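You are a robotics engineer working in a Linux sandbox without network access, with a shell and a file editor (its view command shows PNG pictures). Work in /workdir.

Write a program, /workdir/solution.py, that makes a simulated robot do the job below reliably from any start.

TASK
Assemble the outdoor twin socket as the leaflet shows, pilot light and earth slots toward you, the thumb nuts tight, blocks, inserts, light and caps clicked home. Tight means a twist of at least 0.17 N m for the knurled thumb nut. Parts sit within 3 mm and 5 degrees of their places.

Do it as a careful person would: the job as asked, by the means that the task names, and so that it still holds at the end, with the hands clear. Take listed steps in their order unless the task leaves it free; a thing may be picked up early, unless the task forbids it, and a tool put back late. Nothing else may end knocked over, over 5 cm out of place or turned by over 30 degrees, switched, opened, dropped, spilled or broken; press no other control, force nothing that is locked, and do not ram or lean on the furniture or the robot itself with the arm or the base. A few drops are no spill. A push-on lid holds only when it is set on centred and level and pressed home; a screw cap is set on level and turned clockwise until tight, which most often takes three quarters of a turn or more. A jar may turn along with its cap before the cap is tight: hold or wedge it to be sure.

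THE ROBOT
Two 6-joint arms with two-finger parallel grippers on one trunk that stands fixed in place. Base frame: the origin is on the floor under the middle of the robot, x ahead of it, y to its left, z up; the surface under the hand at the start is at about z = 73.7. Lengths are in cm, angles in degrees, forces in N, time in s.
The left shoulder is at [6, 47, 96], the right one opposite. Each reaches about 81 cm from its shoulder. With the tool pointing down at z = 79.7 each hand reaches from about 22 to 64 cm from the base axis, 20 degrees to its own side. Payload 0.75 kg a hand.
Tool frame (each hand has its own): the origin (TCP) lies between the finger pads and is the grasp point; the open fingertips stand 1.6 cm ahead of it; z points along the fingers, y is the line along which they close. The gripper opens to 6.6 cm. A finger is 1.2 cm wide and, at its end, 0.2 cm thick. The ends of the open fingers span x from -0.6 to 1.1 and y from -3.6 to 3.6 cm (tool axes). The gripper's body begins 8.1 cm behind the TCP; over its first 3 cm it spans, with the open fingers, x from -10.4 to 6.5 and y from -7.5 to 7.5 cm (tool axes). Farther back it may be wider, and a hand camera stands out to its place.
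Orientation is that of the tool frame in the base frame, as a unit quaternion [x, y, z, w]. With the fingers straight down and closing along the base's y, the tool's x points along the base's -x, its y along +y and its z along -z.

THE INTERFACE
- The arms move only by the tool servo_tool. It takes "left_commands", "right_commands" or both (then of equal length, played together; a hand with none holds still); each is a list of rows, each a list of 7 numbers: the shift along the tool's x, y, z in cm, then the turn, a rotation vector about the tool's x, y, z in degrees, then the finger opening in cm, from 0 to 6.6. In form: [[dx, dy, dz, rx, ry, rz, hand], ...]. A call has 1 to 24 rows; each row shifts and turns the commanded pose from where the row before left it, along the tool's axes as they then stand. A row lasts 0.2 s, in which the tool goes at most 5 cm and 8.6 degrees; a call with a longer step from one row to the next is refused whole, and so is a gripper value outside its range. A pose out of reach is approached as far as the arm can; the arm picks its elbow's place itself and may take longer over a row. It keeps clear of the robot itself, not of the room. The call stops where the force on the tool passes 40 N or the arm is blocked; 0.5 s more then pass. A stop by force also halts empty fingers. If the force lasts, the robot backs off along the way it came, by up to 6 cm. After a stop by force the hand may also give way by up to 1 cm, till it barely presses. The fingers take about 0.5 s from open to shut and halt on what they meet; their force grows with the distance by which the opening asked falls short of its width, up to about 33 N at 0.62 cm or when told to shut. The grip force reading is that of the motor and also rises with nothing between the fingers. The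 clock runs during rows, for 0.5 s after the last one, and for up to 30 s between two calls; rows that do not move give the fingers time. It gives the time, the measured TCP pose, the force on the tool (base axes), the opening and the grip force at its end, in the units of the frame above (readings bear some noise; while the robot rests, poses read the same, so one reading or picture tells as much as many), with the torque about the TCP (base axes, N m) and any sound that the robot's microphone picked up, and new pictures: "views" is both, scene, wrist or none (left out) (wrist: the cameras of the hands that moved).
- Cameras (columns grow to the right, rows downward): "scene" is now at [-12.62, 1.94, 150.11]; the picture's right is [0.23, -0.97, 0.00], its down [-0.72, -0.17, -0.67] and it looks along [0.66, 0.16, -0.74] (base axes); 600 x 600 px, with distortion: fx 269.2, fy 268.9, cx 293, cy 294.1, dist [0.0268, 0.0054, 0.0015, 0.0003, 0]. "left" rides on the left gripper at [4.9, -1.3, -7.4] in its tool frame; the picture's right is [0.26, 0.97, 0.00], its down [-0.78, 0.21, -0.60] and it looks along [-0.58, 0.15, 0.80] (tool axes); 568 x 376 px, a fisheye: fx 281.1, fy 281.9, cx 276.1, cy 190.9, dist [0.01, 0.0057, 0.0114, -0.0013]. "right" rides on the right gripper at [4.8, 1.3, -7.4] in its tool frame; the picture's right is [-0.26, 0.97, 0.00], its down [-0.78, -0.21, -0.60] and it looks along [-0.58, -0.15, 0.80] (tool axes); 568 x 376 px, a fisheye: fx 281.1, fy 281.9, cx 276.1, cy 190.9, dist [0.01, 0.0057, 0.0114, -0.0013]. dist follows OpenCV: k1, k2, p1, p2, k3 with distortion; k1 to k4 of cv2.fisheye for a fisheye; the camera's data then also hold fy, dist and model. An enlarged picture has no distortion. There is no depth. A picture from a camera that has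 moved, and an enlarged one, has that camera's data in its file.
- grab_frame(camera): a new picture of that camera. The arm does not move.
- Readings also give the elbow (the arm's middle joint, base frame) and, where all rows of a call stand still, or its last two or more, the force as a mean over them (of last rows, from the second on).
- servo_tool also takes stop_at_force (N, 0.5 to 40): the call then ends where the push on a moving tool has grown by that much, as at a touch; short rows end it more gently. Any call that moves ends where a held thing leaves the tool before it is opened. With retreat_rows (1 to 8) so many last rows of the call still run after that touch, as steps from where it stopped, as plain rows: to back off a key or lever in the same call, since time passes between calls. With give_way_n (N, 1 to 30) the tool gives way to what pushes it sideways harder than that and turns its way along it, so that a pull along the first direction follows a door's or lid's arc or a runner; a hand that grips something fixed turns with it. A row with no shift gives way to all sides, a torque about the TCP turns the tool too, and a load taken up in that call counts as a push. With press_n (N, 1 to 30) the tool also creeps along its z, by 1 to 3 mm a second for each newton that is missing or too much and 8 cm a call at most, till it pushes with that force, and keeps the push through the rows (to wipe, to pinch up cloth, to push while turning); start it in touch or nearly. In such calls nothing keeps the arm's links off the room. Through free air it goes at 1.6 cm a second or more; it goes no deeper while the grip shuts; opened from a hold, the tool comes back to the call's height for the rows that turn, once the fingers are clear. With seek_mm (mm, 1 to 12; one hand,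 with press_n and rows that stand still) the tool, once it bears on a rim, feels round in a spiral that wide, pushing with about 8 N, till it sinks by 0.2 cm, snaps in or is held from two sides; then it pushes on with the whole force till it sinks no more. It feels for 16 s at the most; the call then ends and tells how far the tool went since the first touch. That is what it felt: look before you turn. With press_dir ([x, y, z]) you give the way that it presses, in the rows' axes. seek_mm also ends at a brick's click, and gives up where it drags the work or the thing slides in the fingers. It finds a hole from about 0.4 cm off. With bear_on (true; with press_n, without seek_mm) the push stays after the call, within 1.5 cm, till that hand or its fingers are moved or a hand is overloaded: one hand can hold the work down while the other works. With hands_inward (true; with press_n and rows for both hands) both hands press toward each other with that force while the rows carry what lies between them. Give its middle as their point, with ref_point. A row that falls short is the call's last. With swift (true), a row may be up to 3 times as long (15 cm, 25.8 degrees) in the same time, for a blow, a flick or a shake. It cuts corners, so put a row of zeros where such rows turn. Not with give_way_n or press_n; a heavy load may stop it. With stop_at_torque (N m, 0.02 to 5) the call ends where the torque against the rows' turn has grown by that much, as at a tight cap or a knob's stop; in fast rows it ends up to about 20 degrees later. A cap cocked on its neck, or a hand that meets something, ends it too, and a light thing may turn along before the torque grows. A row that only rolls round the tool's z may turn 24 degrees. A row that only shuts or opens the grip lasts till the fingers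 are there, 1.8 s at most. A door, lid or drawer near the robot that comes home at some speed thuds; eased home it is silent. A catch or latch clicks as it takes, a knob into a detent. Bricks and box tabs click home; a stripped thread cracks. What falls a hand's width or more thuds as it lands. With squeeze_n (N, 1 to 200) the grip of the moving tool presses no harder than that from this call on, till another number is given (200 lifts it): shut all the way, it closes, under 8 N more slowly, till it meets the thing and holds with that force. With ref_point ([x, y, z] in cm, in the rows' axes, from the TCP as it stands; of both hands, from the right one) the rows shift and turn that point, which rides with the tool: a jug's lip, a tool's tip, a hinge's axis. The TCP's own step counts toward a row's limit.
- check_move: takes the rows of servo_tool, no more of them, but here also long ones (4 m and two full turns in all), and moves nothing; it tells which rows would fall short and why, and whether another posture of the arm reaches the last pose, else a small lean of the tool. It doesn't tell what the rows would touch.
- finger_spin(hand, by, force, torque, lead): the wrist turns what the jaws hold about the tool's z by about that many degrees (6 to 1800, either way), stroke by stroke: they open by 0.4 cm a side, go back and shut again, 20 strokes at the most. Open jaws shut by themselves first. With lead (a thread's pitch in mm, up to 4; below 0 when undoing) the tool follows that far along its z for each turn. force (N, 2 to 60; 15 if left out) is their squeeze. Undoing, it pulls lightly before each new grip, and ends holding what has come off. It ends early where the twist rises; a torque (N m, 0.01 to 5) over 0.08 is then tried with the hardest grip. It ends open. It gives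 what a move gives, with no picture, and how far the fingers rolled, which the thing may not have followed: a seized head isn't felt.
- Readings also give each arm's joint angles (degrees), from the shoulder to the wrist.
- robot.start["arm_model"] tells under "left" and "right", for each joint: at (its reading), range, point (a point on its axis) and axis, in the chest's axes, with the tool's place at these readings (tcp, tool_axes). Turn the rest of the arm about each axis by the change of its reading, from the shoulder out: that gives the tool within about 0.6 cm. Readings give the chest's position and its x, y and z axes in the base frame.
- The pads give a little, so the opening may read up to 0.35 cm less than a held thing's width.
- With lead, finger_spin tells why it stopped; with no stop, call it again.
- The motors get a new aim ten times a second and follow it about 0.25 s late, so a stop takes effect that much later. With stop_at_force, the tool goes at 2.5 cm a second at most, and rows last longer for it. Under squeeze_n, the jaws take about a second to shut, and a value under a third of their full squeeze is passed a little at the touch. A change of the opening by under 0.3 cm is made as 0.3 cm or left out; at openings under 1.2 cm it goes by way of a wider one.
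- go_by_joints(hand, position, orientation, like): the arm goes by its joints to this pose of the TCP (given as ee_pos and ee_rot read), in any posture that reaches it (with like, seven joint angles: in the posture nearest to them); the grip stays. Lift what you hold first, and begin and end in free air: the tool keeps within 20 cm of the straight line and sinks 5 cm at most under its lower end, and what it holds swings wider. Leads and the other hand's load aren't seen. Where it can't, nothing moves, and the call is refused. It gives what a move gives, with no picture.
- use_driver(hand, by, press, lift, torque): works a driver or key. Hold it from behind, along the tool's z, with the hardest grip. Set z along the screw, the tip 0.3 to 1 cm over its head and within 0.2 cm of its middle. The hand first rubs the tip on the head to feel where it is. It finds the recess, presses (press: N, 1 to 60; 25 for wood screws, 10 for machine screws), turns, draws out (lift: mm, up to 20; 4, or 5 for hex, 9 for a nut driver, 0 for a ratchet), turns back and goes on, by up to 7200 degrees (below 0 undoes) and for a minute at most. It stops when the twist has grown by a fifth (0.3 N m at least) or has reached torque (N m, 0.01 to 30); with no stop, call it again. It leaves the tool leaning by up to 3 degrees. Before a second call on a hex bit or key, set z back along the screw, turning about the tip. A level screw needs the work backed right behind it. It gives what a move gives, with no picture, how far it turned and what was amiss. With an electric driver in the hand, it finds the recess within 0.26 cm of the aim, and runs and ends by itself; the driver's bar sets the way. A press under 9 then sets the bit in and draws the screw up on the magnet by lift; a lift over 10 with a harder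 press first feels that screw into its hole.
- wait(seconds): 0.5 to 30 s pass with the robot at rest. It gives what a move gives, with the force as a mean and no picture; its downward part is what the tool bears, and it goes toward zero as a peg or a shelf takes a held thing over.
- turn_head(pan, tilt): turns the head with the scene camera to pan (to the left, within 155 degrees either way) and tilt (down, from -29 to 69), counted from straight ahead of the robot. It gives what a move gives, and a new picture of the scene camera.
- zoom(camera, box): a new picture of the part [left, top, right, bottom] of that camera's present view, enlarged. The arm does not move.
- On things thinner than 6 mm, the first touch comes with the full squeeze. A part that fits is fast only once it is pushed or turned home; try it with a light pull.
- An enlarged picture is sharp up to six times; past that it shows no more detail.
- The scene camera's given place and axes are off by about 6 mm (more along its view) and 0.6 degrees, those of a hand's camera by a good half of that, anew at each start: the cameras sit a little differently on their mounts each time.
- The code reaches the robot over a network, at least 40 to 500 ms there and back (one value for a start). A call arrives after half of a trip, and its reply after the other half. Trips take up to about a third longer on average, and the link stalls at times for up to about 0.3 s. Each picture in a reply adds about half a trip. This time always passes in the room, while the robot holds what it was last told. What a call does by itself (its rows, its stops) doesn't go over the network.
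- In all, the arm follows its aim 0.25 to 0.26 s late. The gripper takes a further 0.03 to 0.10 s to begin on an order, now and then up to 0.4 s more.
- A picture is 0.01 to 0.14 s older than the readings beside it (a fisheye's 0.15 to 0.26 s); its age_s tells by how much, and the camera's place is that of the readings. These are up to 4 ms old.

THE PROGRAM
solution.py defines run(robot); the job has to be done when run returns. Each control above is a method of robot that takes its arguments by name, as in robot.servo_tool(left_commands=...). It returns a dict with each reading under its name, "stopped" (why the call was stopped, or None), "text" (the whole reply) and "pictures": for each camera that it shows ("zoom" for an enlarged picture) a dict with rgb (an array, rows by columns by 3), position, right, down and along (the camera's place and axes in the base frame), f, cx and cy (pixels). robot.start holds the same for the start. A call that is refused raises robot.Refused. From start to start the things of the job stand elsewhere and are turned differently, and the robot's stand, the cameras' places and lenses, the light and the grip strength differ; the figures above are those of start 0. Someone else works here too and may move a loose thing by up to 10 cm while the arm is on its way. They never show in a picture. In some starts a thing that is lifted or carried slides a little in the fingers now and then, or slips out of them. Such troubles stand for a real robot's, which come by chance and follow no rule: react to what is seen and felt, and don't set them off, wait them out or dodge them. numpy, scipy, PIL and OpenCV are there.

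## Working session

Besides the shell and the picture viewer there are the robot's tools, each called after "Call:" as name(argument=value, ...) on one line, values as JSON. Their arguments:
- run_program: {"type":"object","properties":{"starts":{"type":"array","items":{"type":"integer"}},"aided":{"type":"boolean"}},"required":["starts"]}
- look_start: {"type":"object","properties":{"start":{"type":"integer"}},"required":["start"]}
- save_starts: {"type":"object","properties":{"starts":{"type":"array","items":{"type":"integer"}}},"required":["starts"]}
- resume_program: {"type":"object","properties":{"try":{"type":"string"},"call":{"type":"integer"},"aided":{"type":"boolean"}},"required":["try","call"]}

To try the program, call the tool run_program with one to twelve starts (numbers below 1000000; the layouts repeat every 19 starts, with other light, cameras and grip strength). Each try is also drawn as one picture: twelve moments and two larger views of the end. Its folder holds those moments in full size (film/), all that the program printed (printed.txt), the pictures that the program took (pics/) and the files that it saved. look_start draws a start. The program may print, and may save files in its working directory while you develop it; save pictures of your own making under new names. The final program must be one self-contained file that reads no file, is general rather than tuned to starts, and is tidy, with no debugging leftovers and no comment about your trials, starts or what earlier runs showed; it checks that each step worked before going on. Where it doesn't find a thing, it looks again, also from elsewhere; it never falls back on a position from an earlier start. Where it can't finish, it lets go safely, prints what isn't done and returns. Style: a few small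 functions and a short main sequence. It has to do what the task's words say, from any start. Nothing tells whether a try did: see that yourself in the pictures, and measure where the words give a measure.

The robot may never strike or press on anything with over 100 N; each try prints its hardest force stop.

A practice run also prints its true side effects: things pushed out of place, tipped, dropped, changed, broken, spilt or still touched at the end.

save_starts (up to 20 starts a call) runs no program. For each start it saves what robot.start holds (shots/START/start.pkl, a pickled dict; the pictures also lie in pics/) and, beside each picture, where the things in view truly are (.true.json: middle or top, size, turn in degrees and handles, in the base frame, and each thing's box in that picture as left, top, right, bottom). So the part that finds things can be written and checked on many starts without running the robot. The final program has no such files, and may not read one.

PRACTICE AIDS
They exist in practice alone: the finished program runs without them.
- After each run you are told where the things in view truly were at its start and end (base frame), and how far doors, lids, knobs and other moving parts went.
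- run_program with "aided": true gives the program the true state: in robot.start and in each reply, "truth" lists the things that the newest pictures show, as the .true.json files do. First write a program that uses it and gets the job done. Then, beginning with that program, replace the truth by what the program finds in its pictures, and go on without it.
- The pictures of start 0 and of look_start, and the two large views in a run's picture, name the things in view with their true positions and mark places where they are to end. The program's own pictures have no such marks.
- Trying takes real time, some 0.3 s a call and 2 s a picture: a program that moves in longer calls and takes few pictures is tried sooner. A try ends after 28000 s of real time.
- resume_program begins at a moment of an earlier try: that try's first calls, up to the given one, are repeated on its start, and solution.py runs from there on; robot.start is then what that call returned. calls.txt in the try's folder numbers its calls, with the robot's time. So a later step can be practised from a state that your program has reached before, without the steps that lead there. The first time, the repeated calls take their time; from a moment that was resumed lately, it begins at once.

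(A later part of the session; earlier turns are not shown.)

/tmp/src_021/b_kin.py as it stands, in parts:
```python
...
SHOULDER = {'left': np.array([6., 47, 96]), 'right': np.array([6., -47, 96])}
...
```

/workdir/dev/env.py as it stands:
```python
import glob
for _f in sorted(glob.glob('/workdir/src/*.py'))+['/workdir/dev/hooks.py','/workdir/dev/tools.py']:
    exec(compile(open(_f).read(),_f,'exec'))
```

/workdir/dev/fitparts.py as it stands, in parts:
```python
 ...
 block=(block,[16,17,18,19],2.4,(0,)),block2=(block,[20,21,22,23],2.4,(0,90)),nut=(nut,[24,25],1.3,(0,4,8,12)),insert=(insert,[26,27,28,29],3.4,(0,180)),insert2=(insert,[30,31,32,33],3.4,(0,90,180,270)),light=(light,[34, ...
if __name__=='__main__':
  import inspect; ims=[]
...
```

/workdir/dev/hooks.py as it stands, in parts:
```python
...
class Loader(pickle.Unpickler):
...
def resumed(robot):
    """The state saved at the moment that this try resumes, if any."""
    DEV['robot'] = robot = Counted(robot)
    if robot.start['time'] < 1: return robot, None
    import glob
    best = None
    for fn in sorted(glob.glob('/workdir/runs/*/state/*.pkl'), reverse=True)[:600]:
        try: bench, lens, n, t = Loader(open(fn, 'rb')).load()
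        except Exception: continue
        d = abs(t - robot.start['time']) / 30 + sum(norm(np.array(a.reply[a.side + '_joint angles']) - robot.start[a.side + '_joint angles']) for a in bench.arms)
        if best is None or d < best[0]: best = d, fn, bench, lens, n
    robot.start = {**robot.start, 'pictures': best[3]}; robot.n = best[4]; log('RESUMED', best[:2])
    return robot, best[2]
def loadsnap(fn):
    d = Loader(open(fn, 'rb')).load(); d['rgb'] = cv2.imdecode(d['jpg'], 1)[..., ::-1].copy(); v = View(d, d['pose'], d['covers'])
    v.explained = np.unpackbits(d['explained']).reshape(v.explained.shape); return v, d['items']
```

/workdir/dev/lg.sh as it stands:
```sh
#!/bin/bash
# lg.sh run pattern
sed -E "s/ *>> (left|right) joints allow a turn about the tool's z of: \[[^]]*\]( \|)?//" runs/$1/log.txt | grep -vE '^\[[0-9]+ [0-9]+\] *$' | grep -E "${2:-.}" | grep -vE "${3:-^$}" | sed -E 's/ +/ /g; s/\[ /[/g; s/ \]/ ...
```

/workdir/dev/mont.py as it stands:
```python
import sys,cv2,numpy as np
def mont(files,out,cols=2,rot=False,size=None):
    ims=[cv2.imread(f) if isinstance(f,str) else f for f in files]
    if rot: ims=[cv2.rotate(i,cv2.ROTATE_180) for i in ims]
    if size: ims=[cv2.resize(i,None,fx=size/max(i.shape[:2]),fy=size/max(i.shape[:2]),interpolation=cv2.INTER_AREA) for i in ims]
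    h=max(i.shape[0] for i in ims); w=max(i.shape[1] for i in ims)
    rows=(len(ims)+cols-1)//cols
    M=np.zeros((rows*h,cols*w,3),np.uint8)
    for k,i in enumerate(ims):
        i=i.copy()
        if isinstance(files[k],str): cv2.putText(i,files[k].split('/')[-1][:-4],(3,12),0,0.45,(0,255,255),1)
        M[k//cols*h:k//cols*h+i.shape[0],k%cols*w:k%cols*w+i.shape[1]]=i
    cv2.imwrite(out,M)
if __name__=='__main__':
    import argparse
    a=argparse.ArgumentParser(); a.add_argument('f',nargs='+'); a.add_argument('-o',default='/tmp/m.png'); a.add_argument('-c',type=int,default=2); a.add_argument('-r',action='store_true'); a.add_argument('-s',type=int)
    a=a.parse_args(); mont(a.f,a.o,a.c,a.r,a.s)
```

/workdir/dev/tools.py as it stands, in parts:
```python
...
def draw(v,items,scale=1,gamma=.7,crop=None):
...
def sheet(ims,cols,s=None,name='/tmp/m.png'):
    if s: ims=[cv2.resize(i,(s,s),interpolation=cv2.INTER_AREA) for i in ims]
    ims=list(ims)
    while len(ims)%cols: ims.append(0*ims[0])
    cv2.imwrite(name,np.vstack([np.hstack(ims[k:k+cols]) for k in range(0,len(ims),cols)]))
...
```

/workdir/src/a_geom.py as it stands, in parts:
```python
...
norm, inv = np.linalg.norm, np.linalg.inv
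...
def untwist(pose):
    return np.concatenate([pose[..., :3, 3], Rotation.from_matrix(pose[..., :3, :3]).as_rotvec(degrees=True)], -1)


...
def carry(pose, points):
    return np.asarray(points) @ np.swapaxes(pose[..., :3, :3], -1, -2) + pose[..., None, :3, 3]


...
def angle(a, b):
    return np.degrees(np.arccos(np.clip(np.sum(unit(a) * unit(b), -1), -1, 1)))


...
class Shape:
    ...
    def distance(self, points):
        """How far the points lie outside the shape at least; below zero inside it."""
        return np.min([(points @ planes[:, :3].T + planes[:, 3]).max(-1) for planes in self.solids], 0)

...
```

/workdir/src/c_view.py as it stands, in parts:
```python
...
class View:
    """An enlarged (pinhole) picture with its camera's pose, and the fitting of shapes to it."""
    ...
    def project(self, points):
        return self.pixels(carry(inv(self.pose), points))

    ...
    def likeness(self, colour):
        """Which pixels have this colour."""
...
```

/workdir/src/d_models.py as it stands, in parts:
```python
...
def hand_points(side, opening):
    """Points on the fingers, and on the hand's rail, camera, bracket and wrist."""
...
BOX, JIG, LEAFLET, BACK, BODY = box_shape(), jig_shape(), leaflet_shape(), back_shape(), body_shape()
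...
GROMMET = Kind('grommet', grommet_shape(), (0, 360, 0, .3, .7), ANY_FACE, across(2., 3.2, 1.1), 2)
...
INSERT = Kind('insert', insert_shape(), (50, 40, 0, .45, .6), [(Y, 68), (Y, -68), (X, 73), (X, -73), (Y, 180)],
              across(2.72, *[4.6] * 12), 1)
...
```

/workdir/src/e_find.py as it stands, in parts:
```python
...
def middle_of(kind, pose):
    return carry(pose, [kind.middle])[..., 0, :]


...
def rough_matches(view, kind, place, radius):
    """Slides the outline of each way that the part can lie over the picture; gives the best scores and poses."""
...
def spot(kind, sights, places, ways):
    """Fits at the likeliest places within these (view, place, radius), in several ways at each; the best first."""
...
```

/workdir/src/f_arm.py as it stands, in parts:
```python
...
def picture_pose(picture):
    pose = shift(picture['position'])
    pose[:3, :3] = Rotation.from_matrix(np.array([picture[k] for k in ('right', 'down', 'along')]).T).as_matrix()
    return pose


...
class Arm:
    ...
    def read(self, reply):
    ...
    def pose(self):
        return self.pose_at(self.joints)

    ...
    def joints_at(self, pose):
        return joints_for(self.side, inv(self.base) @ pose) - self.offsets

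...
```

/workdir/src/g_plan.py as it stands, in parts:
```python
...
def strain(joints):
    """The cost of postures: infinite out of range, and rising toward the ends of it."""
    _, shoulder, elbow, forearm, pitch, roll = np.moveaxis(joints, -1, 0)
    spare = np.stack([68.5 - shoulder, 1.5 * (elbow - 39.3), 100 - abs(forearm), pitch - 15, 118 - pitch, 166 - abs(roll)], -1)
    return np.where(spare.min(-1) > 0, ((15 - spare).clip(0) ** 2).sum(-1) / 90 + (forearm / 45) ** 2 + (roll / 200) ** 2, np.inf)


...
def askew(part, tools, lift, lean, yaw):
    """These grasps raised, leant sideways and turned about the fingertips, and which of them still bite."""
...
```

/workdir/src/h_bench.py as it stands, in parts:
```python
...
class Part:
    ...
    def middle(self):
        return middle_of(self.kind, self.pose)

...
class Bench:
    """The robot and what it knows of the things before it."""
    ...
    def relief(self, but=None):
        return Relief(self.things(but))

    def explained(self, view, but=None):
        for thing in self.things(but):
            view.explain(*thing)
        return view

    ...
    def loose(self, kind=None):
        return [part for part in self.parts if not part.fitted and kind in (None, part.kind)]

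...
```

View /tmp/m.png

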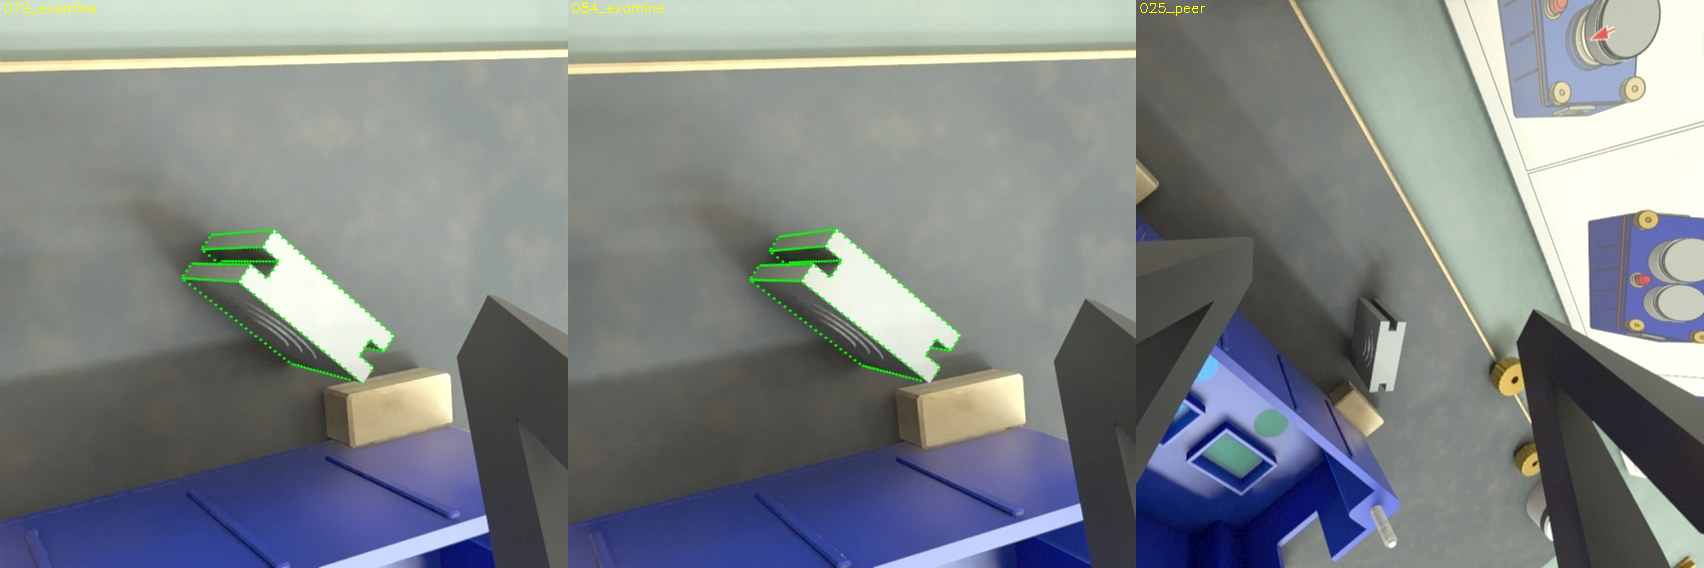

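```bash
cd /workdir && cat > dev/t_23.py <<'EOF'
exec(open('/workdir/dev/env.py').read())
b,lens,n,t=Loader(open('runs/022_start23/state/269.pkl','rb')).load()
v,items=loadsnap('runs/022_start23/snaps/079_examine.pkl')
p=[q for q in b.loose(GROMMET) if q.middle[0]>5][0]
print(untwist(p.pose)); p.pose=items[0][1]; print(untwist(p.pose))
r=b.relief(p)
for a in b.arms:
    print(a.side, carry(a.base,[SHOULDER[a.side]]), norm((carry(a.base,[SHOULDER[a.side]])[0]-p.middle)[:2]))
    res=[]
    straight=p.pose@p.kind.grasps
    for lift in (0,.3,.52,.65):
      for lean in range(-30,31,5):
        for yaw in range(-40,41,8):
            o,bites=askew(p,straight,lift,lean,yaw)
            q=a.joints_at(o); ok=np.isfinite(strain(q))&bites&(o[:,2,2]<-.45)
            for i in np.nonzero(ok)[0]:
                span=p.kind.widths[i]+.6*(abs(yaw)//17)
                if abs(yaw)>=17 and p.kind.widths[i]>2: continue
                f,body=hand_points(a.side,round(span+1,1))
                d=min(s.distance(carry(inv(P)@o[i],f)).min() for s,P in [(BOX,np.eye(4))])
                d2=min(s.distance(carry(inv(P)@o[i],body)).min() for s,P in [(BOX,np.eye(4)),(LEAFLET,b.leaflet)])
                res.append((min(d,d2-.4),d,d2,lift,lean,yaw,p.kind.widths[i],angle(-Z,o[i][:3,2]),*q[i]))
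    res.sort(reverse=True)
    print(np.array(res[:8])); print(np.array([x for x in res if abs(x[4])<=20][:8]))
EOF
python dev/t_23.py
```

```text
[  8.526  -3.856   3.128 166.938 -67.178   0.088]
[  8.509  -3.924   0.024  -0.113  -0.007 135.87 ]
left [[-37.7    44.818  20.687]] 67.16215858104422
[[  0.507   0.507   1.267   0.52  -30.    -40.      1.1    28.543 -36.252  61.614  44.243 -18.079  47.901 -37.962]
 [  0.415   0.415   1.215   0.    -30.      0.      3.2    39.522 -31.436  64.     44.898 -40.35   49.123  19.464]
 [  0.415   0.415   1.241   0.65  -25.    -40.      1.1    25.761 -38.549  61.339  43.56   -8.43   48.267 -46.634]
 [  0.368   0.368   1.518   0.65    5.     32.      1.1    46.52  -28.896  67.461  39.975 -50.029  56.387  91.052]
 [  0.368   0.368   1.388   0.52    5.     32.      1.1    46.52  -28.896  67.613  39.923 -50.075  56.321  91.141]
 [  0.358   0.358   0.976   0.65  -30.    -40.      1.1    29.466 -37.088  59.349  48.851 -15.64   43.098 -39.868]
 [  0.346   0.346   0.976   0.52  -30.    -40.      1.1    29.466 -37.088  59.474  48.861 -15.674  42.967 -39.82 ]
 [  0.322   0.322   1.087   0.65    5.     32.      1.1    49.501 -28.183  67.605  41.345 -54.323  56.111  94.791]]
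[[  0.368   0.368   1.518   0.65    5.     32.      1.1    46.52  -28.896  67.461  39.975 -50.029  56.387  91.052]
 [  0.368   0.368   1.388   0.52    5.     32.      1.1    46.52  -28.896  67.613  39.923 -50.075  56.321  91.141]
 [  0.322   0.322   1.087   0.65    5.     32.      1.1    49.501 -28.183  67.605  41.345 -54.323  56.111  94.791]
 [  0.258   0.258   1.057   0.65   -5.     32.      1.1    46.52  -28.482  67.514  40.791 -50.468  56.119 -87.872]
 [  0.258   0.258   0.927   0.52   -5.     32.      1.1    46.52  -28.481  67.669  40.733 -50.514  56.056 -87.784]
 [  0.203   0.228   0.603   0.65   -5.     32.      1.1    49.501 -27.788  67.786  41.949 -54.725  55.945 -84.203]
 [  0.192   0.192   0.957   0.52    5.     32.      1.1    49.501 -28.183  67.763  41.281 -54.37   56.055  94.881]
 [  0.184   0.184   0.643   0.65    5.     32.      1.1    52.483 -27.506  67.968  42.352 -58.531  56.196  98.396]]
right [[-46.584 -49.301  20.552]] 71.37356711343648
[[  0.313   0.313   1.177   0.65   30.    -24.      1.1    42.164  41.153  64.449  44.206  23.214  33.307   4.938]
 [  0.313   0.313   1.047   0.52   30.    -24.      1.1    42.164  41.153  64.59   44.179  23.29   33.205   4.846]
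 [  0.17    0.17    1.183   0.65   30.    -24.      1.1    44.285  41.694  62.564  49.163  24.359  27.362   3.62 ]
 [  0.162   0.162   1.14    0.52   30.    -24.      1.1    44.285  41.694  62.709  49.132  24.458  27.261   3.507]
 [  0.15    0.15    1.208   0.65   25.    -24.      1.1    40.423  42.514  64.139  43.941  14.821  32.929   9.846]
 [  0.15    0.15    1.208   0.52   25.    -24.      1.1    40.423  42.514  64.278  43.92   14.876  32.817   9.779]
 [  0.142   0.142   0.846   0.65   25.    -16.      1.1    42.064  40.739  65.212  42.561  24.702  35.252  -5.66 ]
 [  0.141   0.141   1.103   0.65   30.    -16.      1.1    44.062  39.405  66.087  41.83   31.92   36.851  -9.244]]
[[  0.036   0.036   1.624   0.65   20.      0.      1.1    45.712  38.704  66.514  41.761  36.494  37.527 -31.91 ]
 [  0.032   0.032   1.382   0.65  -10.      8.      1.1    39.43   45.286  63.46   44.768  -0.624  31.387 -22.048]
 [  0.032   0.032   1.382   0.52  -10.      8.      1.1    39.43   45.287  63.597  44.752  -0.614  31.267 -22.059]
 [  0.028   0.028   1.624   0.52   20.      0.      1.1    45.712  38.704  66.663  41.718  36.579  37.446 -32.019]
 [  0.023   0.023   0.967   0.65  -15.      8.      1.1    37.674  47.077  65.053  40.734 -10.765  35.964 -15.416]
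 [  0.016   0.016   0.848   0.65   20.    -16.      1.1    40.47   42.12   64.575  43.044  16.93   34.047  -1.449]
 [  0.009   0.009   1.385   0.65  -10.      8.      1.1    42.321  44.942  61.812  49.562   2.527  25.489 -25.171]
 [ -0.001  -0.001   0.655   0.65   10.    -16.      1.1    41.597  45.237  62.157  48.488  -0.819  26.786   9.257]]
```

```bash
cd /workdir && dev/lg.sh 022_start27 . 'push |peck|#[0-9]+_(box|fingers)' | awk -F'[][ ]' '$2>=244 && $2<=310'; dev/lg.sh 022_start27 'jig|found|calibrated|threat|place'; sed -n '258,262p' runs/022_start27/calls.txt | cut -c1-600
```

```text
[244 489] #072_inspect blue block 0.79 243 0.23 [-0.01 -0. -0.11 -0.17 -0.3 0.48]
[244 489] STEP 0 True
[244 489] CHECKPOINT 1 red block cpu 114
[250 505] #073_examine red block tilt 90 [0.4 0.75 0.17 0.46 0.05 0.3]
[250 505] plan right cost 12.8 take 1.0 w 2.60 tilt 45 skew [0. -0. -0.] [47. 55. 71. -12. 99. -8.]
[253 512] #074_pick 0.79 258 [-0. -0.05 0.1 -0.14 -0.67 -0.1]
[253 512] settle [-0.16 0.05 1.8] [0.19 -1.78 -0. -0.02 2.45 -0.2]
[254 513] settle [0.04 0.14 0.47] [0.06 -0.41 -0.28 0.06 0.61 -0.2]
[254 513] settle [0.04 0.14 2.07] [0.06 -2.41 0.25 0.03 2.06 -0.49]
[255 514] settle [0.88 0.78 1.59] [-0.1 -2.09 -0.9 0.05 0.18 -0.79]
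[256 516] settle [0.85 0.81 1.54] [-0.09 -2.09 -0.84 0.15 0.05 -0.59]
[257 517] settle [0.83 0.82 1.54] [-0.11 -2.1 -0.82 0.24 0.07 -0.49]
[258 518] settle [0.75 0.79 1.57] [-0.05 -2.04 -0.85 0.22 0.31 -0.39]
[259 519] >> stopped in row 3 (right hand): the force on the tool passed its limit at 42 N (the readings are from after the stop); the commanded pose is now the measured one
[259 519] SETBACK stopped in row 3 (right hand): the force on the tool passed its limit at 42 N (the readings are from after the stop); the commanded pose is now the measured one
[263 526] #075_examine red block tilt 89 [0.45 0.82 0.27 0.52 0.22 0.7]
[263 526] plan right cost 14.2 take 2.5 w 2.60 tilt 44 skew [-0. -0. -0.] [47. 55. 71. -11. 99. -8.]
[266 532] #076_pick 0.82 252 [0.01 0.03 0.1 -0.13 -0.39 0.14]
[266 532] settle [-0.04 -0.18 1.65] [-0.18 -1.72 0.19 -0.03 2.14 -0.52]
[267 534] settle [0.18 0.02 0.45] [-0.03 -0.27 -0.42 -0.26 0.7 -0.12]
[267 534] settle [0.18 0.02 2.05] [-0.04 -2.27 0.1 -0.3 2.15 -0.41]
[268 535] settle [0.79 0.66 1.75] [-0.09 -1.83 -1.29 -0.07 1.19 -0.41]
[269 536] settle [0.86 0.77 1.59] [-0.08 -1.89 -1.14 0.04 0.51 -0.31]
[270 538] settle [0.67 0.6 1.54] [-0.12 -1.87 -0.79 0.11 0.66 -0.31]
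[271 539] >> stopped in row 3 (right hand): the force on the tool passed its limit at 45 N (the readings are from after the stop); the commanded pose is now the measured one
[271 539] SETBACK stopped in row 3 (right hand): the force on the tool passed its limit at 45 N (the readings are from after the stop); the commanded pose is now the measured one
[276 546] #077_examine red block tilt 89 [0.39 0.75 0.16 0.45 0.07 0.34]
[276 546] plan right cost 15.7 take 4.0 w 2.60 tilt 44 skew [-0. -0. -0.] [47. 55. 71. -11. 98. -8.]
[279 552] #078_pick 0.81 254 [0.03 -0.06 0.1 -0.11 -0.38 -0.17]
[279 552] settle [-0.13 -0.15 1.78] [-0.05 -1.88 0.31 -0.05 2.3 -0.26]
[280 554] settle [-0.01 -0.05 0.36] [-0.02 -0.56 0.31 -0.04 0.19 -0.26]
[280 554] settle [-0.02 -0.05 1.96] [-0.02 -2.56 0.84 -0.07 1.64 -0.55]
[281 555] settle [0.39 0.29 1.7] [-0.08 -1.98 -0.29 -0.05 1.33 -0.75]
[282 556] settle [0.52 0.47 1.48] [-0.11 -1.91 -0.4 0.13 0.64 -0.55]
[283 558] settle [0.58 0.61 1.35] [-0.06 -1.9 -0.4 0.2 0.13 -0.15]
[284 559] >> stopped in row 3 (right hand): the force on the tool passed its limit at 40 N (the readings are from after the stop); the commanded pose is now the measured one
[284 559] SETBACK stopped in row 3 (right hand): the force on the tool passed its limit at 40 N (the readings are from after the stop); the commanded pose is now the measured one
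[289 566] #079_examine red block tilt 89 [0.38 0.74 0.16 0.45 0.07 0.34]
[289 566] plan right cost 16.4 take 0.2 w 2.60 tilt 8 skew [0. 0. 0.] [43. 31. 106. -4. 52. -13.]
[292 572] #080_pick 0.83 182 [-0.07 -0.01 0.01 0.13 0.06 -0.04]
[292 572] settle [-0.09 -0.11 1.73] [-0.08 -2.32 -0.19 0.22 2.72 -0.44]
[293 573] settle [0.01 0.03 0.05] [-0.07 0.01 -0.14 0.23 0.18 -0.34]
[293 573] settle [0.01 0.04 1.65] [-0.07 -2.17 -0.27 0.35 2.48 -0.53]
[294 574] settle [0.05 -0.04 0.1] [-0.06 -0.02 -0.21 -0.05 0.4 -0.13]
[295 576] gripped 2.47 of 2.60 force 32.50 off [0.02 -0. -0.1 -0. 0.18 -0.]
[297 578] #081_held 0.84 [0.02 -0. 0.08 -0.02 1.21 0.2] n 130 w 2.47 
[297 578] place 205 2 16.16 [-11.04 -21.4 0.8 23.51 87.75 -23.51] [36. 38. 92. 8. 55. 62.]
[300 582] #082_held 0.80 [0. 0.01 -0.02 -0.09 -0.99 -0.13] n 122 w 2.47 
[300 582] settle [-0.2 -0.11 1.22] [0.39 -1.87 0.61 -1.05 1.04 1.01]
[301 583] settle [-0.22 0.02 0.01] [0.19 -0.22 0.42 -0.01 -0.13 0.31]
[302 584] put [-0.13 0.01 0.03]
[307 590] #083_examine red block tilt 89 [0.44 0.82 0.2 0.44 0.09 0.39]
[307 590] plan right cost 12.4 take 1.6 w 2.60 tilt 44 skew [-0. -0. 0.] [25. 56. 70. 33. 88. 44.]
[310 596] #084_pick 0.75 253 [0.02 -0.03 0.06 0.18 -0.43 -0.29]
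[310 596] settle [0.03 0.09 1.9] [-0.08 -2.04 0.2 0.41 1.72 0.7]
[10 9] jig [47.94 5.05 73.74 -0.22 0.27 3.76] 0.88 leaflet [20. -8. -1. 0. 0. -3.]
[19 9] found red block [-16.03 -26.24 0.81] tilt 89 score 0.40
[19 9] found blue block [-16.51 -18.91 0.8] tilt 90 score 0.44
[19 9] found green block [-18.42 -31.32 0.81] tilt 89 score 0.38
[19 9] found nut [0.02 -26.03 0.65] tilt 0 score 0.50
[19 9] found nut [-0.17 -33.86 0.63] tilt 0 score 0.49
[19 9] found nut [-10.07 12.12 0.62] tilt 0 score 0.48
[19 9] found nut [10.69 6.7 0.66] tilt 0 score 0.42
[19 9] found cap [12.79 -31.46 1.25] tilt 0 score 0.49
[19 9] found cap [11. -4.11 1.21] tilt 0 score 0.42
[19 9] found insert [8.2 -13.1 1.7] tilt 0 score 0.40
[19 9] found light [-6.56 -34.17 0.8] tilt 83 score 0.31
[19 9] found grommet [-15.62 -38.64 0.57] tilt 0 score 0.48
[19 9] found grommet [1.21 -18.81 1.55] tilt 0 score 0.47
[40 83] calibrated left [48.61 5.18 74.65 -0.11 0.14 3.81] [-0.04 0.18 0.07 2.91 0.97 0.09] [-0.02 0.31 -0.67 -0.03 0.22 0.04]
[61 125] calibrated right [48.3 4.93 74.57 0.02 0.08 3.86] [0.51 0.14 -0.07 0.42 -1.38 -4.33] [-0.09 -0.28 -0.33 0.08 0.1 0.02]
[123 275] threatened [('nut', array([10.69, 6.7 , 0.66]), np.float64(2.5)), ('cap', array([11. , -4.11, 1.21]), np.float64(13.1))]
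[135 300] place 64 96 1.72 [4. 12. 0. -0. -0. -120.] [-26. 53. 64. -21. 63. -82.]
[145 320] threatened [('cap', array([11. , -4.11, 1.21]), np.float64(13.1))]
[161 351] place 6 96 3.76 [-12. 4. 0. 0. 0. 90.] [-65. 48. 76. 30. 68. 32.]
[170 364] threatened []
[184 393] place 205 2 15.13 [-11.04 -21.4 0.8 23.51 87.75 -23.51] [44. 34. 100. -12. 45. -96.]
[203 422] place 111 2 10.50 [-15. 10. 0. 0. 0. 30.] [74. 58. 63. -54. 36. 84.]
[227 465] place 1 2 2.97 [0. 0. 0.41 0. 0. 180.] [-40. 54. 60. -17. 55. -127.]
[297 578] place 205 2 16.16 [-11.04 -21.4 0.8 23.51 87.75 -23.51] [36. 38. 92. 8. 55. 62.]
[315 601] place 111 2 10.78 [-15. 10. 0. 0. 0. 30.] [74. 58. 62. -54. 36. 83.]
[339 644] place 0 2 2.42 [0. 4.4 0.41 0. 0. 0.] [-42. 57. 51. -3. 70. 45.]
[369 695] place 111 2 12.21 [-15. 10. 0. 0. 0. 30.] [74. 58. 63. -53. 36. 83.]
[393 739] place 1 2 3.83 [0. -4.4 0.41 0. 0. 180.] [-42. 59. 50. -21. 56. -127.]
[423 789] place 4 2 6.82 [-14. -4. 0. 0. 0. 60.] [58. 53. 58. -0. 71. -1.]
[445 827] place 0 2 2.66 [0. 8.35 2.75 0. 0. 90.] [-37. 49. 61. -6. 71. -39.]
[473 872] place 1 2 4.99 [0. -8.35 2.75 -0. -0. -90.] [49. 56. 50. -13. 67. -125.]
258 517.9 s servo_tool
259 519.1 s servo_tool
260 520.3 s servo_tool
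261 521.9 s servo_tool
262 525.6 s servo_tool
```

```bash
cd /workdir && ls runs/022_start27/snaps | grep -E 'peer.jpg'; dev/lg.sh 022_start27 'peer'; python dev/mont.py runs/022_start27/snaps/02[78]_peer.jpg runs/022_start27/snaps/076_pick.jpg -c 3; ls runs/022_start27/pics | head -30
```

```text
025_peer.jpg
026_peer.jpg
027_peer.jpg
028_peer.jpg
029_peer.jpg
030_peer.jpg
031_peer.jpg
032_peer.jpg
033_peer.jpg
034_peer.jpg
035_peer.jpg
036_peer.jpg
037_peer.jpg
038_peer.jpg
039_peer.jpg
040_peer.jpg
041_peer.jpg
042_peer.jpg
043_peer.jpg
044_peer.jpg
045_peer.jpg
046_peer.jpg
047_peer.jpg
[64 130] #025_peer (11, -5, 0)
[70 147] #026_peer (11, 6, 0)
[73 153] #027_peer (-14, -16, 0)
[78 169] #028_peer (-1, -16, 0)
[80 173] #029_peer (12, -16, 0)
[82 180] #030_peer (-14, -29, 0)
[84 184] #031_peer (-1, -29, 0)
[86 188] #032_peer (12, -29, 0)
[88 193] #033_peer (-14, -42, 0)
[90 196] #034_peer (-1, -42, 0)
[92 200] #035_peer (12, -42, 0)
[94 205] #036_peer (-14, -3, 0)
[96 209] #037_peer (-1, -3, 0)
[102 226] #038_peer (12, -3, 0)
[105 233] #039_peer (-14, 10, 0)
[107 237] #040_peer (-1, 10, 0)
[110 243] #041_peer (12, 10, 0)
[113 251] #042_peer (-14, 23, 0)
[115 256] #043_peer (-1, 23, 0)
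[117 261] #044_peer (12, 23, 0)
[119 266] #045_peer (-14, 36, 0)
[121 270] #046_peer (-1, 36, 0)
[123 275] #047_peer (12, 36, 0)
000_left.json
000_left.png
000_right.json
000_right.png
000_scene.json
000_scene.png
004_scene.json
004_scene.png
005_zoom.json
005_zoom.png
006_zoom.json
006_zoom.png
007_zoom.json
007_zoom.png
008_zoom.json
008_zoom.png
009_zoom.json
009_zoom.png
010_zoom.json
010_zoom.png
011_zoom.json
011_zoom.png
012_zoom.json
012_zoom.png
013_zoom.json
013_zoom.png
014_zoom.json
014_zoom.png
015_zoom.json
015_zoom.png
```

View /tmp/m.png

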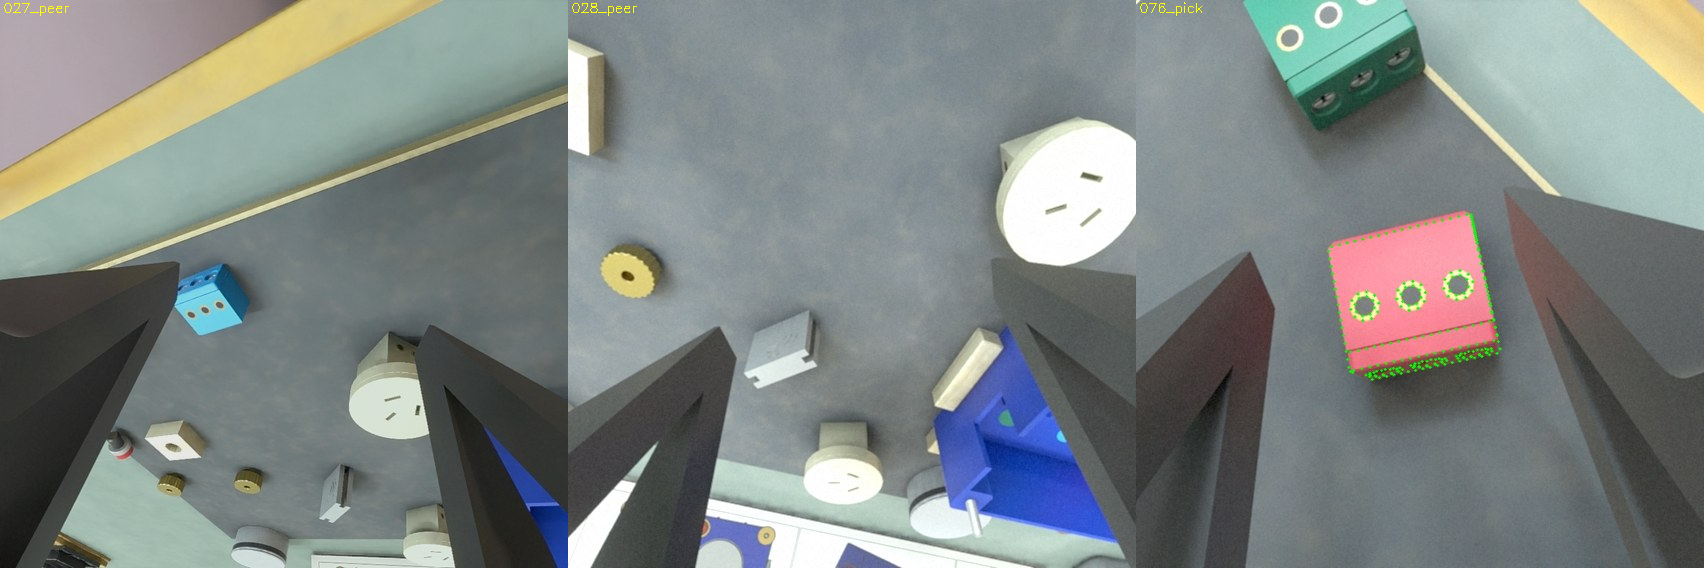

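```bash
cd /workdir && cat dev/t_survey.py dev/tools.py; ls shots | tr '\n' ' '; nproc
```

```text
exec(open('/workdir/dev/env.py').read())
for st in map(int,sys.argv[1:]):
    S=survey(st); tr=things(S[0]); J=true_jig(tr)
    p=S[1]['pictures']['zoom']; v=View(p,picture_pose(p)); f=v.locate(BOX_ON_JIG,J,doubt([1,1,1,.6,.6,1]))
    LF=find_leaflet(View(p,inv(f.pose)@picture_pose(p))); cov=[]
    V=[View(s['pictures']['zoom'],inv(f.pose)@picture_pose(s['pictures']['zoom']),cov) for s in S[2:5]]
    sights=[]
    for v in V:
        for sh,T in ((PANEL.shape,shift(5,24,1.2)),(GASKET.shape,shift(-10,24,1.2)),(BOX_ON_JIG,np.eye(4)),(LEAFLET,LF)): v.explain(sh,T)
    for x in (-13,1,14):
        for y in range(-40,20,14):
            c=np.array([x,y,0.]); sights.append((min(V,key=lambda v:abs(v.project([c])[0]-300).max()),c,7.5))
    t0=time.time(); print('start',st,untwist(LF)[[0,1,5]]); line=''
    for k,n in [(b,1) for b in BLOCKS.values()]+[(LIGHT,1),(NUT,4),(CAP,2),(INSERT,2),(GROMMET,2)]:
        t1=time.time(); fits=spot(k,sights,n+2,3); out=[]
        for g in fits:
            if not any(same_place(k,g.pose,o.pose) for o in out): out.append(g)
        T=[t for t in tr if is_kind(t,k)]; txt=[]
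        for g in out:
            m=middle_of(k,g.pose); e=[norm(carry(inv(J),[t['centre']])[0]-m) for t in T]; i=np.argmin(e)
            txt.append('%.2f/%.2f'%(g.score,g.match)+(' e%.1f t%d'%(e[i],angle(g.pose[:3,2],Z)-T[i]['tilt']) if e[i]<2 else ' FALSE(%d,%d)'%(m[0],m[1])))
        good=[x for x in txt[:len(T)] if 'FALSE' not in x and abs(int(x.split('t')[1]))<9 and float(x.split('e')[1][:3])<.75]
        if len(good)<n or float(good[-1][:4])<.25 or (len(txt)>n and float(txt[n].split('/')[0])>.2): print('  ',k.name[:7],len(T),' | '.join(txt[:n+1]))
        for g in out[:n]:
            if g.score>.25:
                for v in V: v.explain(k.shape,g.pose)
    print('   %.0fs'%(time.time()-t0))
import pickle,sys,time,glob
sys.path.insert(0,'/workdir/dev')
from mont import mont
np.set_printoptions(precision=3,suppress=True,linewidth=170)
def cam_pose(c):
    T=shift(c['position']); T[:3,:3]=Rotation.from_matrix(np.array([c['right'],c['down'],c['along']]).T).as_matrix(); return T
def draw(v,items,scale=1,gamma=.7,crop=None):
    im=(255*(v.rgb[...,::-1]/255.)**gamma).astype('u1'); o=np.zeros(2)
    pts=[v.project(carry(p,v.visible(s,p)[0])) for s,p in items]
    if crop:
        a=np.vstack(pts); c=(a.min(0)+a.max(0))/2; h=np.ptp(a,axis=0).max()*.58; o=c-h; scale=crop/(2*h)
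        im=cv2.warpAffine(im,np.array([[scale,0,-o[0]*scale],[0,scale,-o[1]*scale]]),(crop,crop),flags=cv2.INTER_CUBIC)
    else: im=cv2.warpAffine(im,np.array([[scale,0,0],[0,scale,0.]]),tuple((v.size*scale).astype(int)),flags=cv2.INTER_CUBIC)
    for k,a in enumerate(pts):
        for u in a: cv2.circle(im,tuple(((u-o)*scale*16).astype(int)),12,[(0,255,0),(255,0,255),(0,255,255)][k%3],-1,cv2.LINE_AA,4)
    return im
def fit_dims(make,par,obs,fixed=(),iters=6,reach0=5,cov=None,sig=.3):
    """obs: list of [view,pose]; joint fit of dims and poses"""
    names=[k for k in par if k not in fixed]; par=dict(par)
    for it in range(iters):
        reach=max(2,reach0-it); S=make(**par); Ss=[make(**{**par,k:par[k]+1e-4}) for k in names]
        H=np.eye(len(names))/sig**2; g=np.zeros(len(names)); keep=[]; res=[]
        for o in obs:
            v,T=o[:2]; P,A,m=v.visible(S,T); px,n,J=v.trace(T,P,A); eye=(inv(T)@v.pose)[:3,3]
            D=np.array([((v.project(carry(T,s.outline(eye)[0][m]))-px)*n).sum(1)/1e-4 if len(s.edges)==len(S.edges) else 0*px[:,0] for s in Ss]).T
            e,c=v.offsets(px,n,reach); w=(c**2/(c**2+2))**3/(1+(e/(reach/2))**2)**2
            Hp=inv(J.T@(J*w[:,None])+inv(doubt([1,1,1,3,3,3]) if cov is None else cov)); B=D.T@(J*w[:,None]); gp=J.T@(w*e)
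            H+=D.T@(D*w[:,None])-B@Hp@B.T; g+=D.T@(w*e)-B@Hp@gp; keep.append((Hp,B,gp)); res.append(np.sqrt((w*e*e).sum()/w.sum()))
        d=np.linalg.solve(H,g)
        for o,(Hp,B,gp) in zip(obs,keep): o[1]=o[1]@twist(Hp@(gp-B.T@d))
        for k,x in zip(names,d): par[k]+=x
    sd=np.sqrt(np.diag(inv(H)))
    print('rms',np.mean(res).round(3),', '.join('%s=%.3f%s'%(k,par[k],'?' if s>.02 else '') for k,s in zip(names,sd)))
    return par
def sheet(ims,cols,s=None,name='/tmp/m.png'):
    if s: ims=[cv2.resize(i,(s,s),interpolation=cv2.INTER_AREA) for i in ims]
    ims=list(ims)
    while len(ims)%cols: ims.append(0*ims[0])
    cv2.imwrite(name,np.vstack([np.hstack(ims[k:k+cols]) for k in range(0,len(ims),cols)]))
def ortho(v,T,xr,yr,ppc=60,gamma=.55,grid=1):
    """picture warped onto the plane z=0 of frame T"""
    xs=np.arange(xr[0],xr[1],1/ppc); ys=np.arange(yr[1],yr[0],-1/ppc); g=np.stack([*np.meshgrid(xs,ys),np.zeros((len(ys),len(xs)))],-1)
    u=v.project(carry(T,g.reshape(-1,3))).reshape(len(ys),len(xs),2).astype('f4')
    im=(255*(cv2.remap(v.rgb,u,None,cv2.INTER_CUBIC)[...,::-1]/255.)**gamma).astype('u1').copy()
    for x in np.arange(np.ceil(xr[0]/grid)*grid,xr[1],grid):
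        cv2.putText(im,'%g'%x,(int((x-xr[0])*ppc)-4,12),0,.4,(0,255,255))
        for y in np.arange(np.ceil(yr[0]/grid)*grid,yr[1],grid):
            cv2.circle(im,(int(round((x-xr[0])*ppc)),int(round((yr[1]-y)*ppc))),1,(0,255,0),-1); cv2.putText(im,'%g'%y,(0,int((yr[1]-y)*ppc)+4),0,.4,(0,255,255))
    return im
def frame(o,x,y):
    T=shift(o); T[:3,:3]=np.array([x,y,np.cross(x,y)]).T; return T
def fit_all(make,par,views,sig,iters=8,reach0=8,quiet=False):
    """make(par,i)->(shape,pose) ; par dict of floats; sig dict (missing: fixed)"""
    par=dict(par); p0={k:0 if k[0]=="v" else x for k,x in par.items()}; names=list(sig)
    for it in range(iters):
        reach=max(2,reach0-it); H=np.diag([1/sig[k]**2 for k in names]); g=H@np.array([p0[k]-par[k] for k in names]); res=[]
        for i,v in enumerate(views):
            S,T=make(par,i); P,A,m=v.visible(S,T); px,n,J=v.trace(T,P,A); D=[]
            for k in names:
                s,t=make({**par,k:par[k]+1e-4},i)
                D.append(((v.project(carry(t,s.outline((inv(t)@v.pose)[:3,3])[0][m]))-px)*n).sum(1)/1e-4 if len(s.edges)==len(S.edges) else 0*px[:,0])
            D=np.array(D).T; e,c=v.offsets(px,n,reach); w=(c**2/(c**2+2))**3/(1+(e/(reach/2))**2)**2
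            H=H+D.T@(D*w[:,None]); g=g+D.T@(w*e); res.append(np.sqrt((w*e*e).sum()/w.sum()))
        d=np.linalg.solve(H,g)
        for k,x in zip(names,d): par[k]+=x
    sd=np.sqrt(np.diag(inv(H)))
    if not quiet: print('rms',np.mean(res).round(3),', '.join('%s=%.3f%s'%(k,par[k],'?' if s>.02 else '') for k,s in zip(names,sd)))
    return par
def things(r):
    tr=r['truth']; return tr['things'] if isinstance(tr,dict) else tr
def true_jig(tr):
    pn=[t for t in tr if 'panel' in t['name']][0]; g=[t for t in tr if 'gasket' in t['name']][0]
    d=np.array(pn['centre'])-g['centre']; an=np.degrees(np.arctan2(d[1],d[0]))
    return shift(*pn['centre'][:2],pn['foot_top_z'][0]-1.2)@turn(Z,an)@shift(-5,-24,0)
def survey(st): return pickle.load(open(glob.glob(f'/workdir/runs/00[67]_start{st}/survey.pkl')[0],'rb'))
SURVEYS=[*range(14),15,17]
def is_kind(t,k): return all(w in t['name'] for w in k.name.split())
def plot(series,w=420,h=260,title='',lines=False,xl=None,yl=None):
    im=np.full((h,w,3),255,'u1'); xs=np.concatenate([np.ravel(s[0]) for s in series]); ys=np.concatenate([np.ravel(s[1]) for s in series])
    x0,x1=xl or (xs.min(),xs.max()+1e-9); y0,y1=yl or (ys.min(),ys.max()+1e-9); P=lambda x,y:np.c_[38+(np.ravel(x)-x0)/(x1-x0)*(w-46),h-18-(np.ravel(y)-y0)/(y1-y0)*(h-34)].astype(np.int32)
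    def ticks(a,b):
        s=10**np.floor(np.log10((b-a)/3)); s*=next(k for k in (1,2,5,10) if (b-a)/s/k<9); return np.arange(np.ceil(a/s),b/s)*s
    for x in ticks(x0,x1): u=P(x,y0)[0]; cv2.line(im,(u[0],16),(u[0],h-18),(220,)*3); cv2.putText(im,'%g'%x,(u[0]-8,h-4),0,.35,0)
    for y in ticks(y0,y1): u=P(x0,y)[0]; cv2.line(im,(38,u[1]),(w,u[1]),(220,)*3); cv2.putText(im,'%g'%y,(1,u[1]+3),0,.35,0)
    for k,(x,y) in enumerate(series):
        c=[(200,0,0),(0,0,220),(0,150,0),(0,140,255),(160,0,160),(0,0,0)][k%6]
        if lines: cv2.polylines(im,[P(x,y)],False,c,1,cv2.LINE_AA)
        for u in P(x,y): cv2.circle(im,tuple(u),1 if lines else 2,c,-1)
    cv2.putText(im,title,(40,12),0,.42,0); return im
import json
class Dummy:
    def __init__(s,st): s.start=pickle.load(open(f'/workdir/shots/{st}/start.pkl','rb'))
def truth(st):
    tr=[]
    for fn in sorted(glob.glob(f'/workdir/shots/{st}/pics/*.true.json'))[::-1]:
        tr+=[t for t in json.load(open(fn))['things'] if not any(u['centre']==t['centre'] for u in tr)]
    if st in SURVEYS:
        for s in survey(st): tr+=[t for t in things(s) if not any(u['name']==t['name'] and norm(np.subtract(u['centre'],t['centre']))<2.5 for u in tr)]
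    return tr
def fake_bench(st):
    b=Bench.__new__(Bench); b.robot=Dummy(st); b.parts=[]; b.arms=[Arm(b.robot,s) for s in ('left','right')]; b.jig=true_jig(truth(st))
    for a in b.arms: a.base=inv(b.jig); a.joints=a.rest.copy()
    b.leaflet=twist([20,-12,TABLE,0,0,0])
    if st in SURVEYS:
        p=survey(st)[1]['pictures']['zoom']; f=View(p,picture_pose(p)).locate(BOX_ON_JIG,b.jig,doubt([1,1,1,.6,.6,1])); b.leaflet=find_leaflet(View(p,inv(f.pose)@picture_pose(p))); b.seen=f.pose
    return b
def layout(st,rng=None):
    J,lf,P=pickle.load(open('/workdir/dev/layouts_raw.pkl','rb'))[st]
    b=Bench.__new__(Bench); b.robot=Dummy(st); b.arms=[Arm(b.robot,s) for s in ('left','right')]; b.jig=J; b.leaflet=lf; b.box=np.eye(4); b.refuted=[]; b.hold=None
    for a in b.arms: a.base=inv(J); a.joints=a.rest.copy()
    b.parts=[Part(PANEL,shift(5,24,1.2)),Part(GASKET,shift(-10,24,1.2))]
    for n,c,tilt,yaw,h,p in P:
        k=next(k for k in KIT if k.name==n)
        if p is None or (tilt==0 and p[2,2]<0) or k is LIGHT: p=laid(k,turn(Z,yaw+90*(k is not LIGHT))@turn(Y,tilt if p is None or k is not LIGHT else 90*np.sign(p[:3,2]@turn(Z,yaw)[:3,0])),np.r_[c[:2],levels(c)[0]])
        elif tilt<45 and p[2,2]<0: p=p@shift(k.middle)@turn(Y,180)@shift(-k.middle)
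        if rng is not None and tilt in (0,90): m=middle_of(k,p); p=shift(m)@turn(Z,rng.uniform(0,360))@shift(-m)@p
        b.parts.append(Part(k,p))
    return b
0 1 10 11 12 13 14 15 16 17 18 2 23 27 3 32 4 46 5 6 7 8 9 2
```

```bash
cd /workdir && cat runs/022_start27/pics/013_zoom.json; cat runs/022_start27/calls.txt | head -20; cat > dev/t_replay.py <<'EOF'
# replays the head pictures of a run through Bench.__init__/survey
exec(open('/workdir/dev/env.py').read())
def pic(run,n):
    d=json.load(open(f'{run}/pics/{n:03d}_zoom.json')); d['rgb']=cv2.imread(f'{run}/pics/{n:03d}_zoom.png')[...,::-1].copy(); return d
def replay(run):
    b=Loader(open(sorted(glob.glob(run+'/state/*.pkl'),key=lambda f:int(f.split('/')[-1][:-4]))[0],'rb')).load()[0]
    b.parts=b.parts[:2]; b.refuted=[]; b.box=np.eye(4)
    views=[b.explained(View(p,inv(b.jig)@picture_pose(p))) for p in (pic(run,n) for n in range(12,20))]
    return b,views
if __name__=='__main__':
    b,views=replay('runs/022_start27')
    at=np.array([-9.3,-12.2,0]); v=min(views,key=lambda v: abs(v.project([at]) / v.size - .5).max())
    R=sorted(rough_matches(v,INSERT,at,4),key=lambda m:-m[0]); print([(round(s,2),middle_of(INSERT,p)) for s,p in R[:4]])
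    F=spot(INSERT,[(v,at,4)],2,3)
    for f in F: print(f.score,f.match,f.count,middle_of(INSERT,f.pose),angle(f.pose[:3,2],Z))
    u=v.project([at+3.38*Z])[0].astype(int); print(cv2.cvtColor(v.tone,cv2.COLOR_RGB2HSV)[u[1]-15:u[1]+45:5,u[0]+12])
    sheet([draw(v,[(INSERT.shape,f.pose) for f in F[:1]],gamma=1),np.repeat(v.likeness(INSERT.colour)[...,None],3,2).astype('u1')*255],2)
EOF
python dev/t_replay.py
```

```text
{"position": [-12.83, -0.01, 149.48], "right": [-0.0013, -1.0, 0.0], "down": [-0.788, 0.001, -0.6156], "along": [0.6156, -0.0008, -0.788], "f": 1552.7, "cx": -184.6, "cy": 236.5, "age_s": 0.119}1 4.8 s servo_tool
2 7.6 s servo_tool
3 8.8 s turn_head
4 8.9 s zoom
5 9.1 s zoom
6 9.7 s zoom
7 10.2 s zoom
8 10.8 s zoom
9 11.7 s zoom
10 12.0 s zoom
11 12.6 s zoom
12 13.1 s zoom
13 13.2 s zoom
14 13.4 s zoom
15 13.5 s zoom
16 13.7 s zoom
17 13.8 s zoom
18 14.0 s zoom
19 14.1 s zoom
20 49.5 s servo_toolTraceback (most recent call last):
  File "/workdir/dev/t_replay.py", line 11, in <module>
    b,views=replay('runs/022_start27')
            ~~~~~~^^^^^^^^^^^^^^^^^^^^
  File "/workdir/dev/t_replay.py", line 8, in replay
    views=[b.explained(View(p,inv(b.jig)@picture_pose(p))) for p in (pic(run,n) for n in range(12,20))]
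                                                                    ^^^^^^^^^^^^^^^^^^^^^^^^^^^^^^^^^^
  File "/workdir/dev/t_replay.py", line 8, in <genexpr>
    views=[b.explained(View(p,inv(b.jig)@picture_pose(p))) for p in (pic(run,n) for n in range(12,20))]
                                                                     ~~~^^^^^^^
  File "/workdir/dev/t_replay.py", line 4, in pic
    d=json.load(open(f'{run}/pics/{n:03d}_zoom.json')); d['rgb']=cv2.imread(f'{run}/pics/{n:03d}_zoom.png')[...,::-1].copy(); return d
                ~~~~^^^^^^^^^^^^^^^^^^^^^^^^^^^^^^^^^
FileNotFoundError: [Errno 2] No such file or directory: 'runs/022_start27/pics/019_zoom.json'
```

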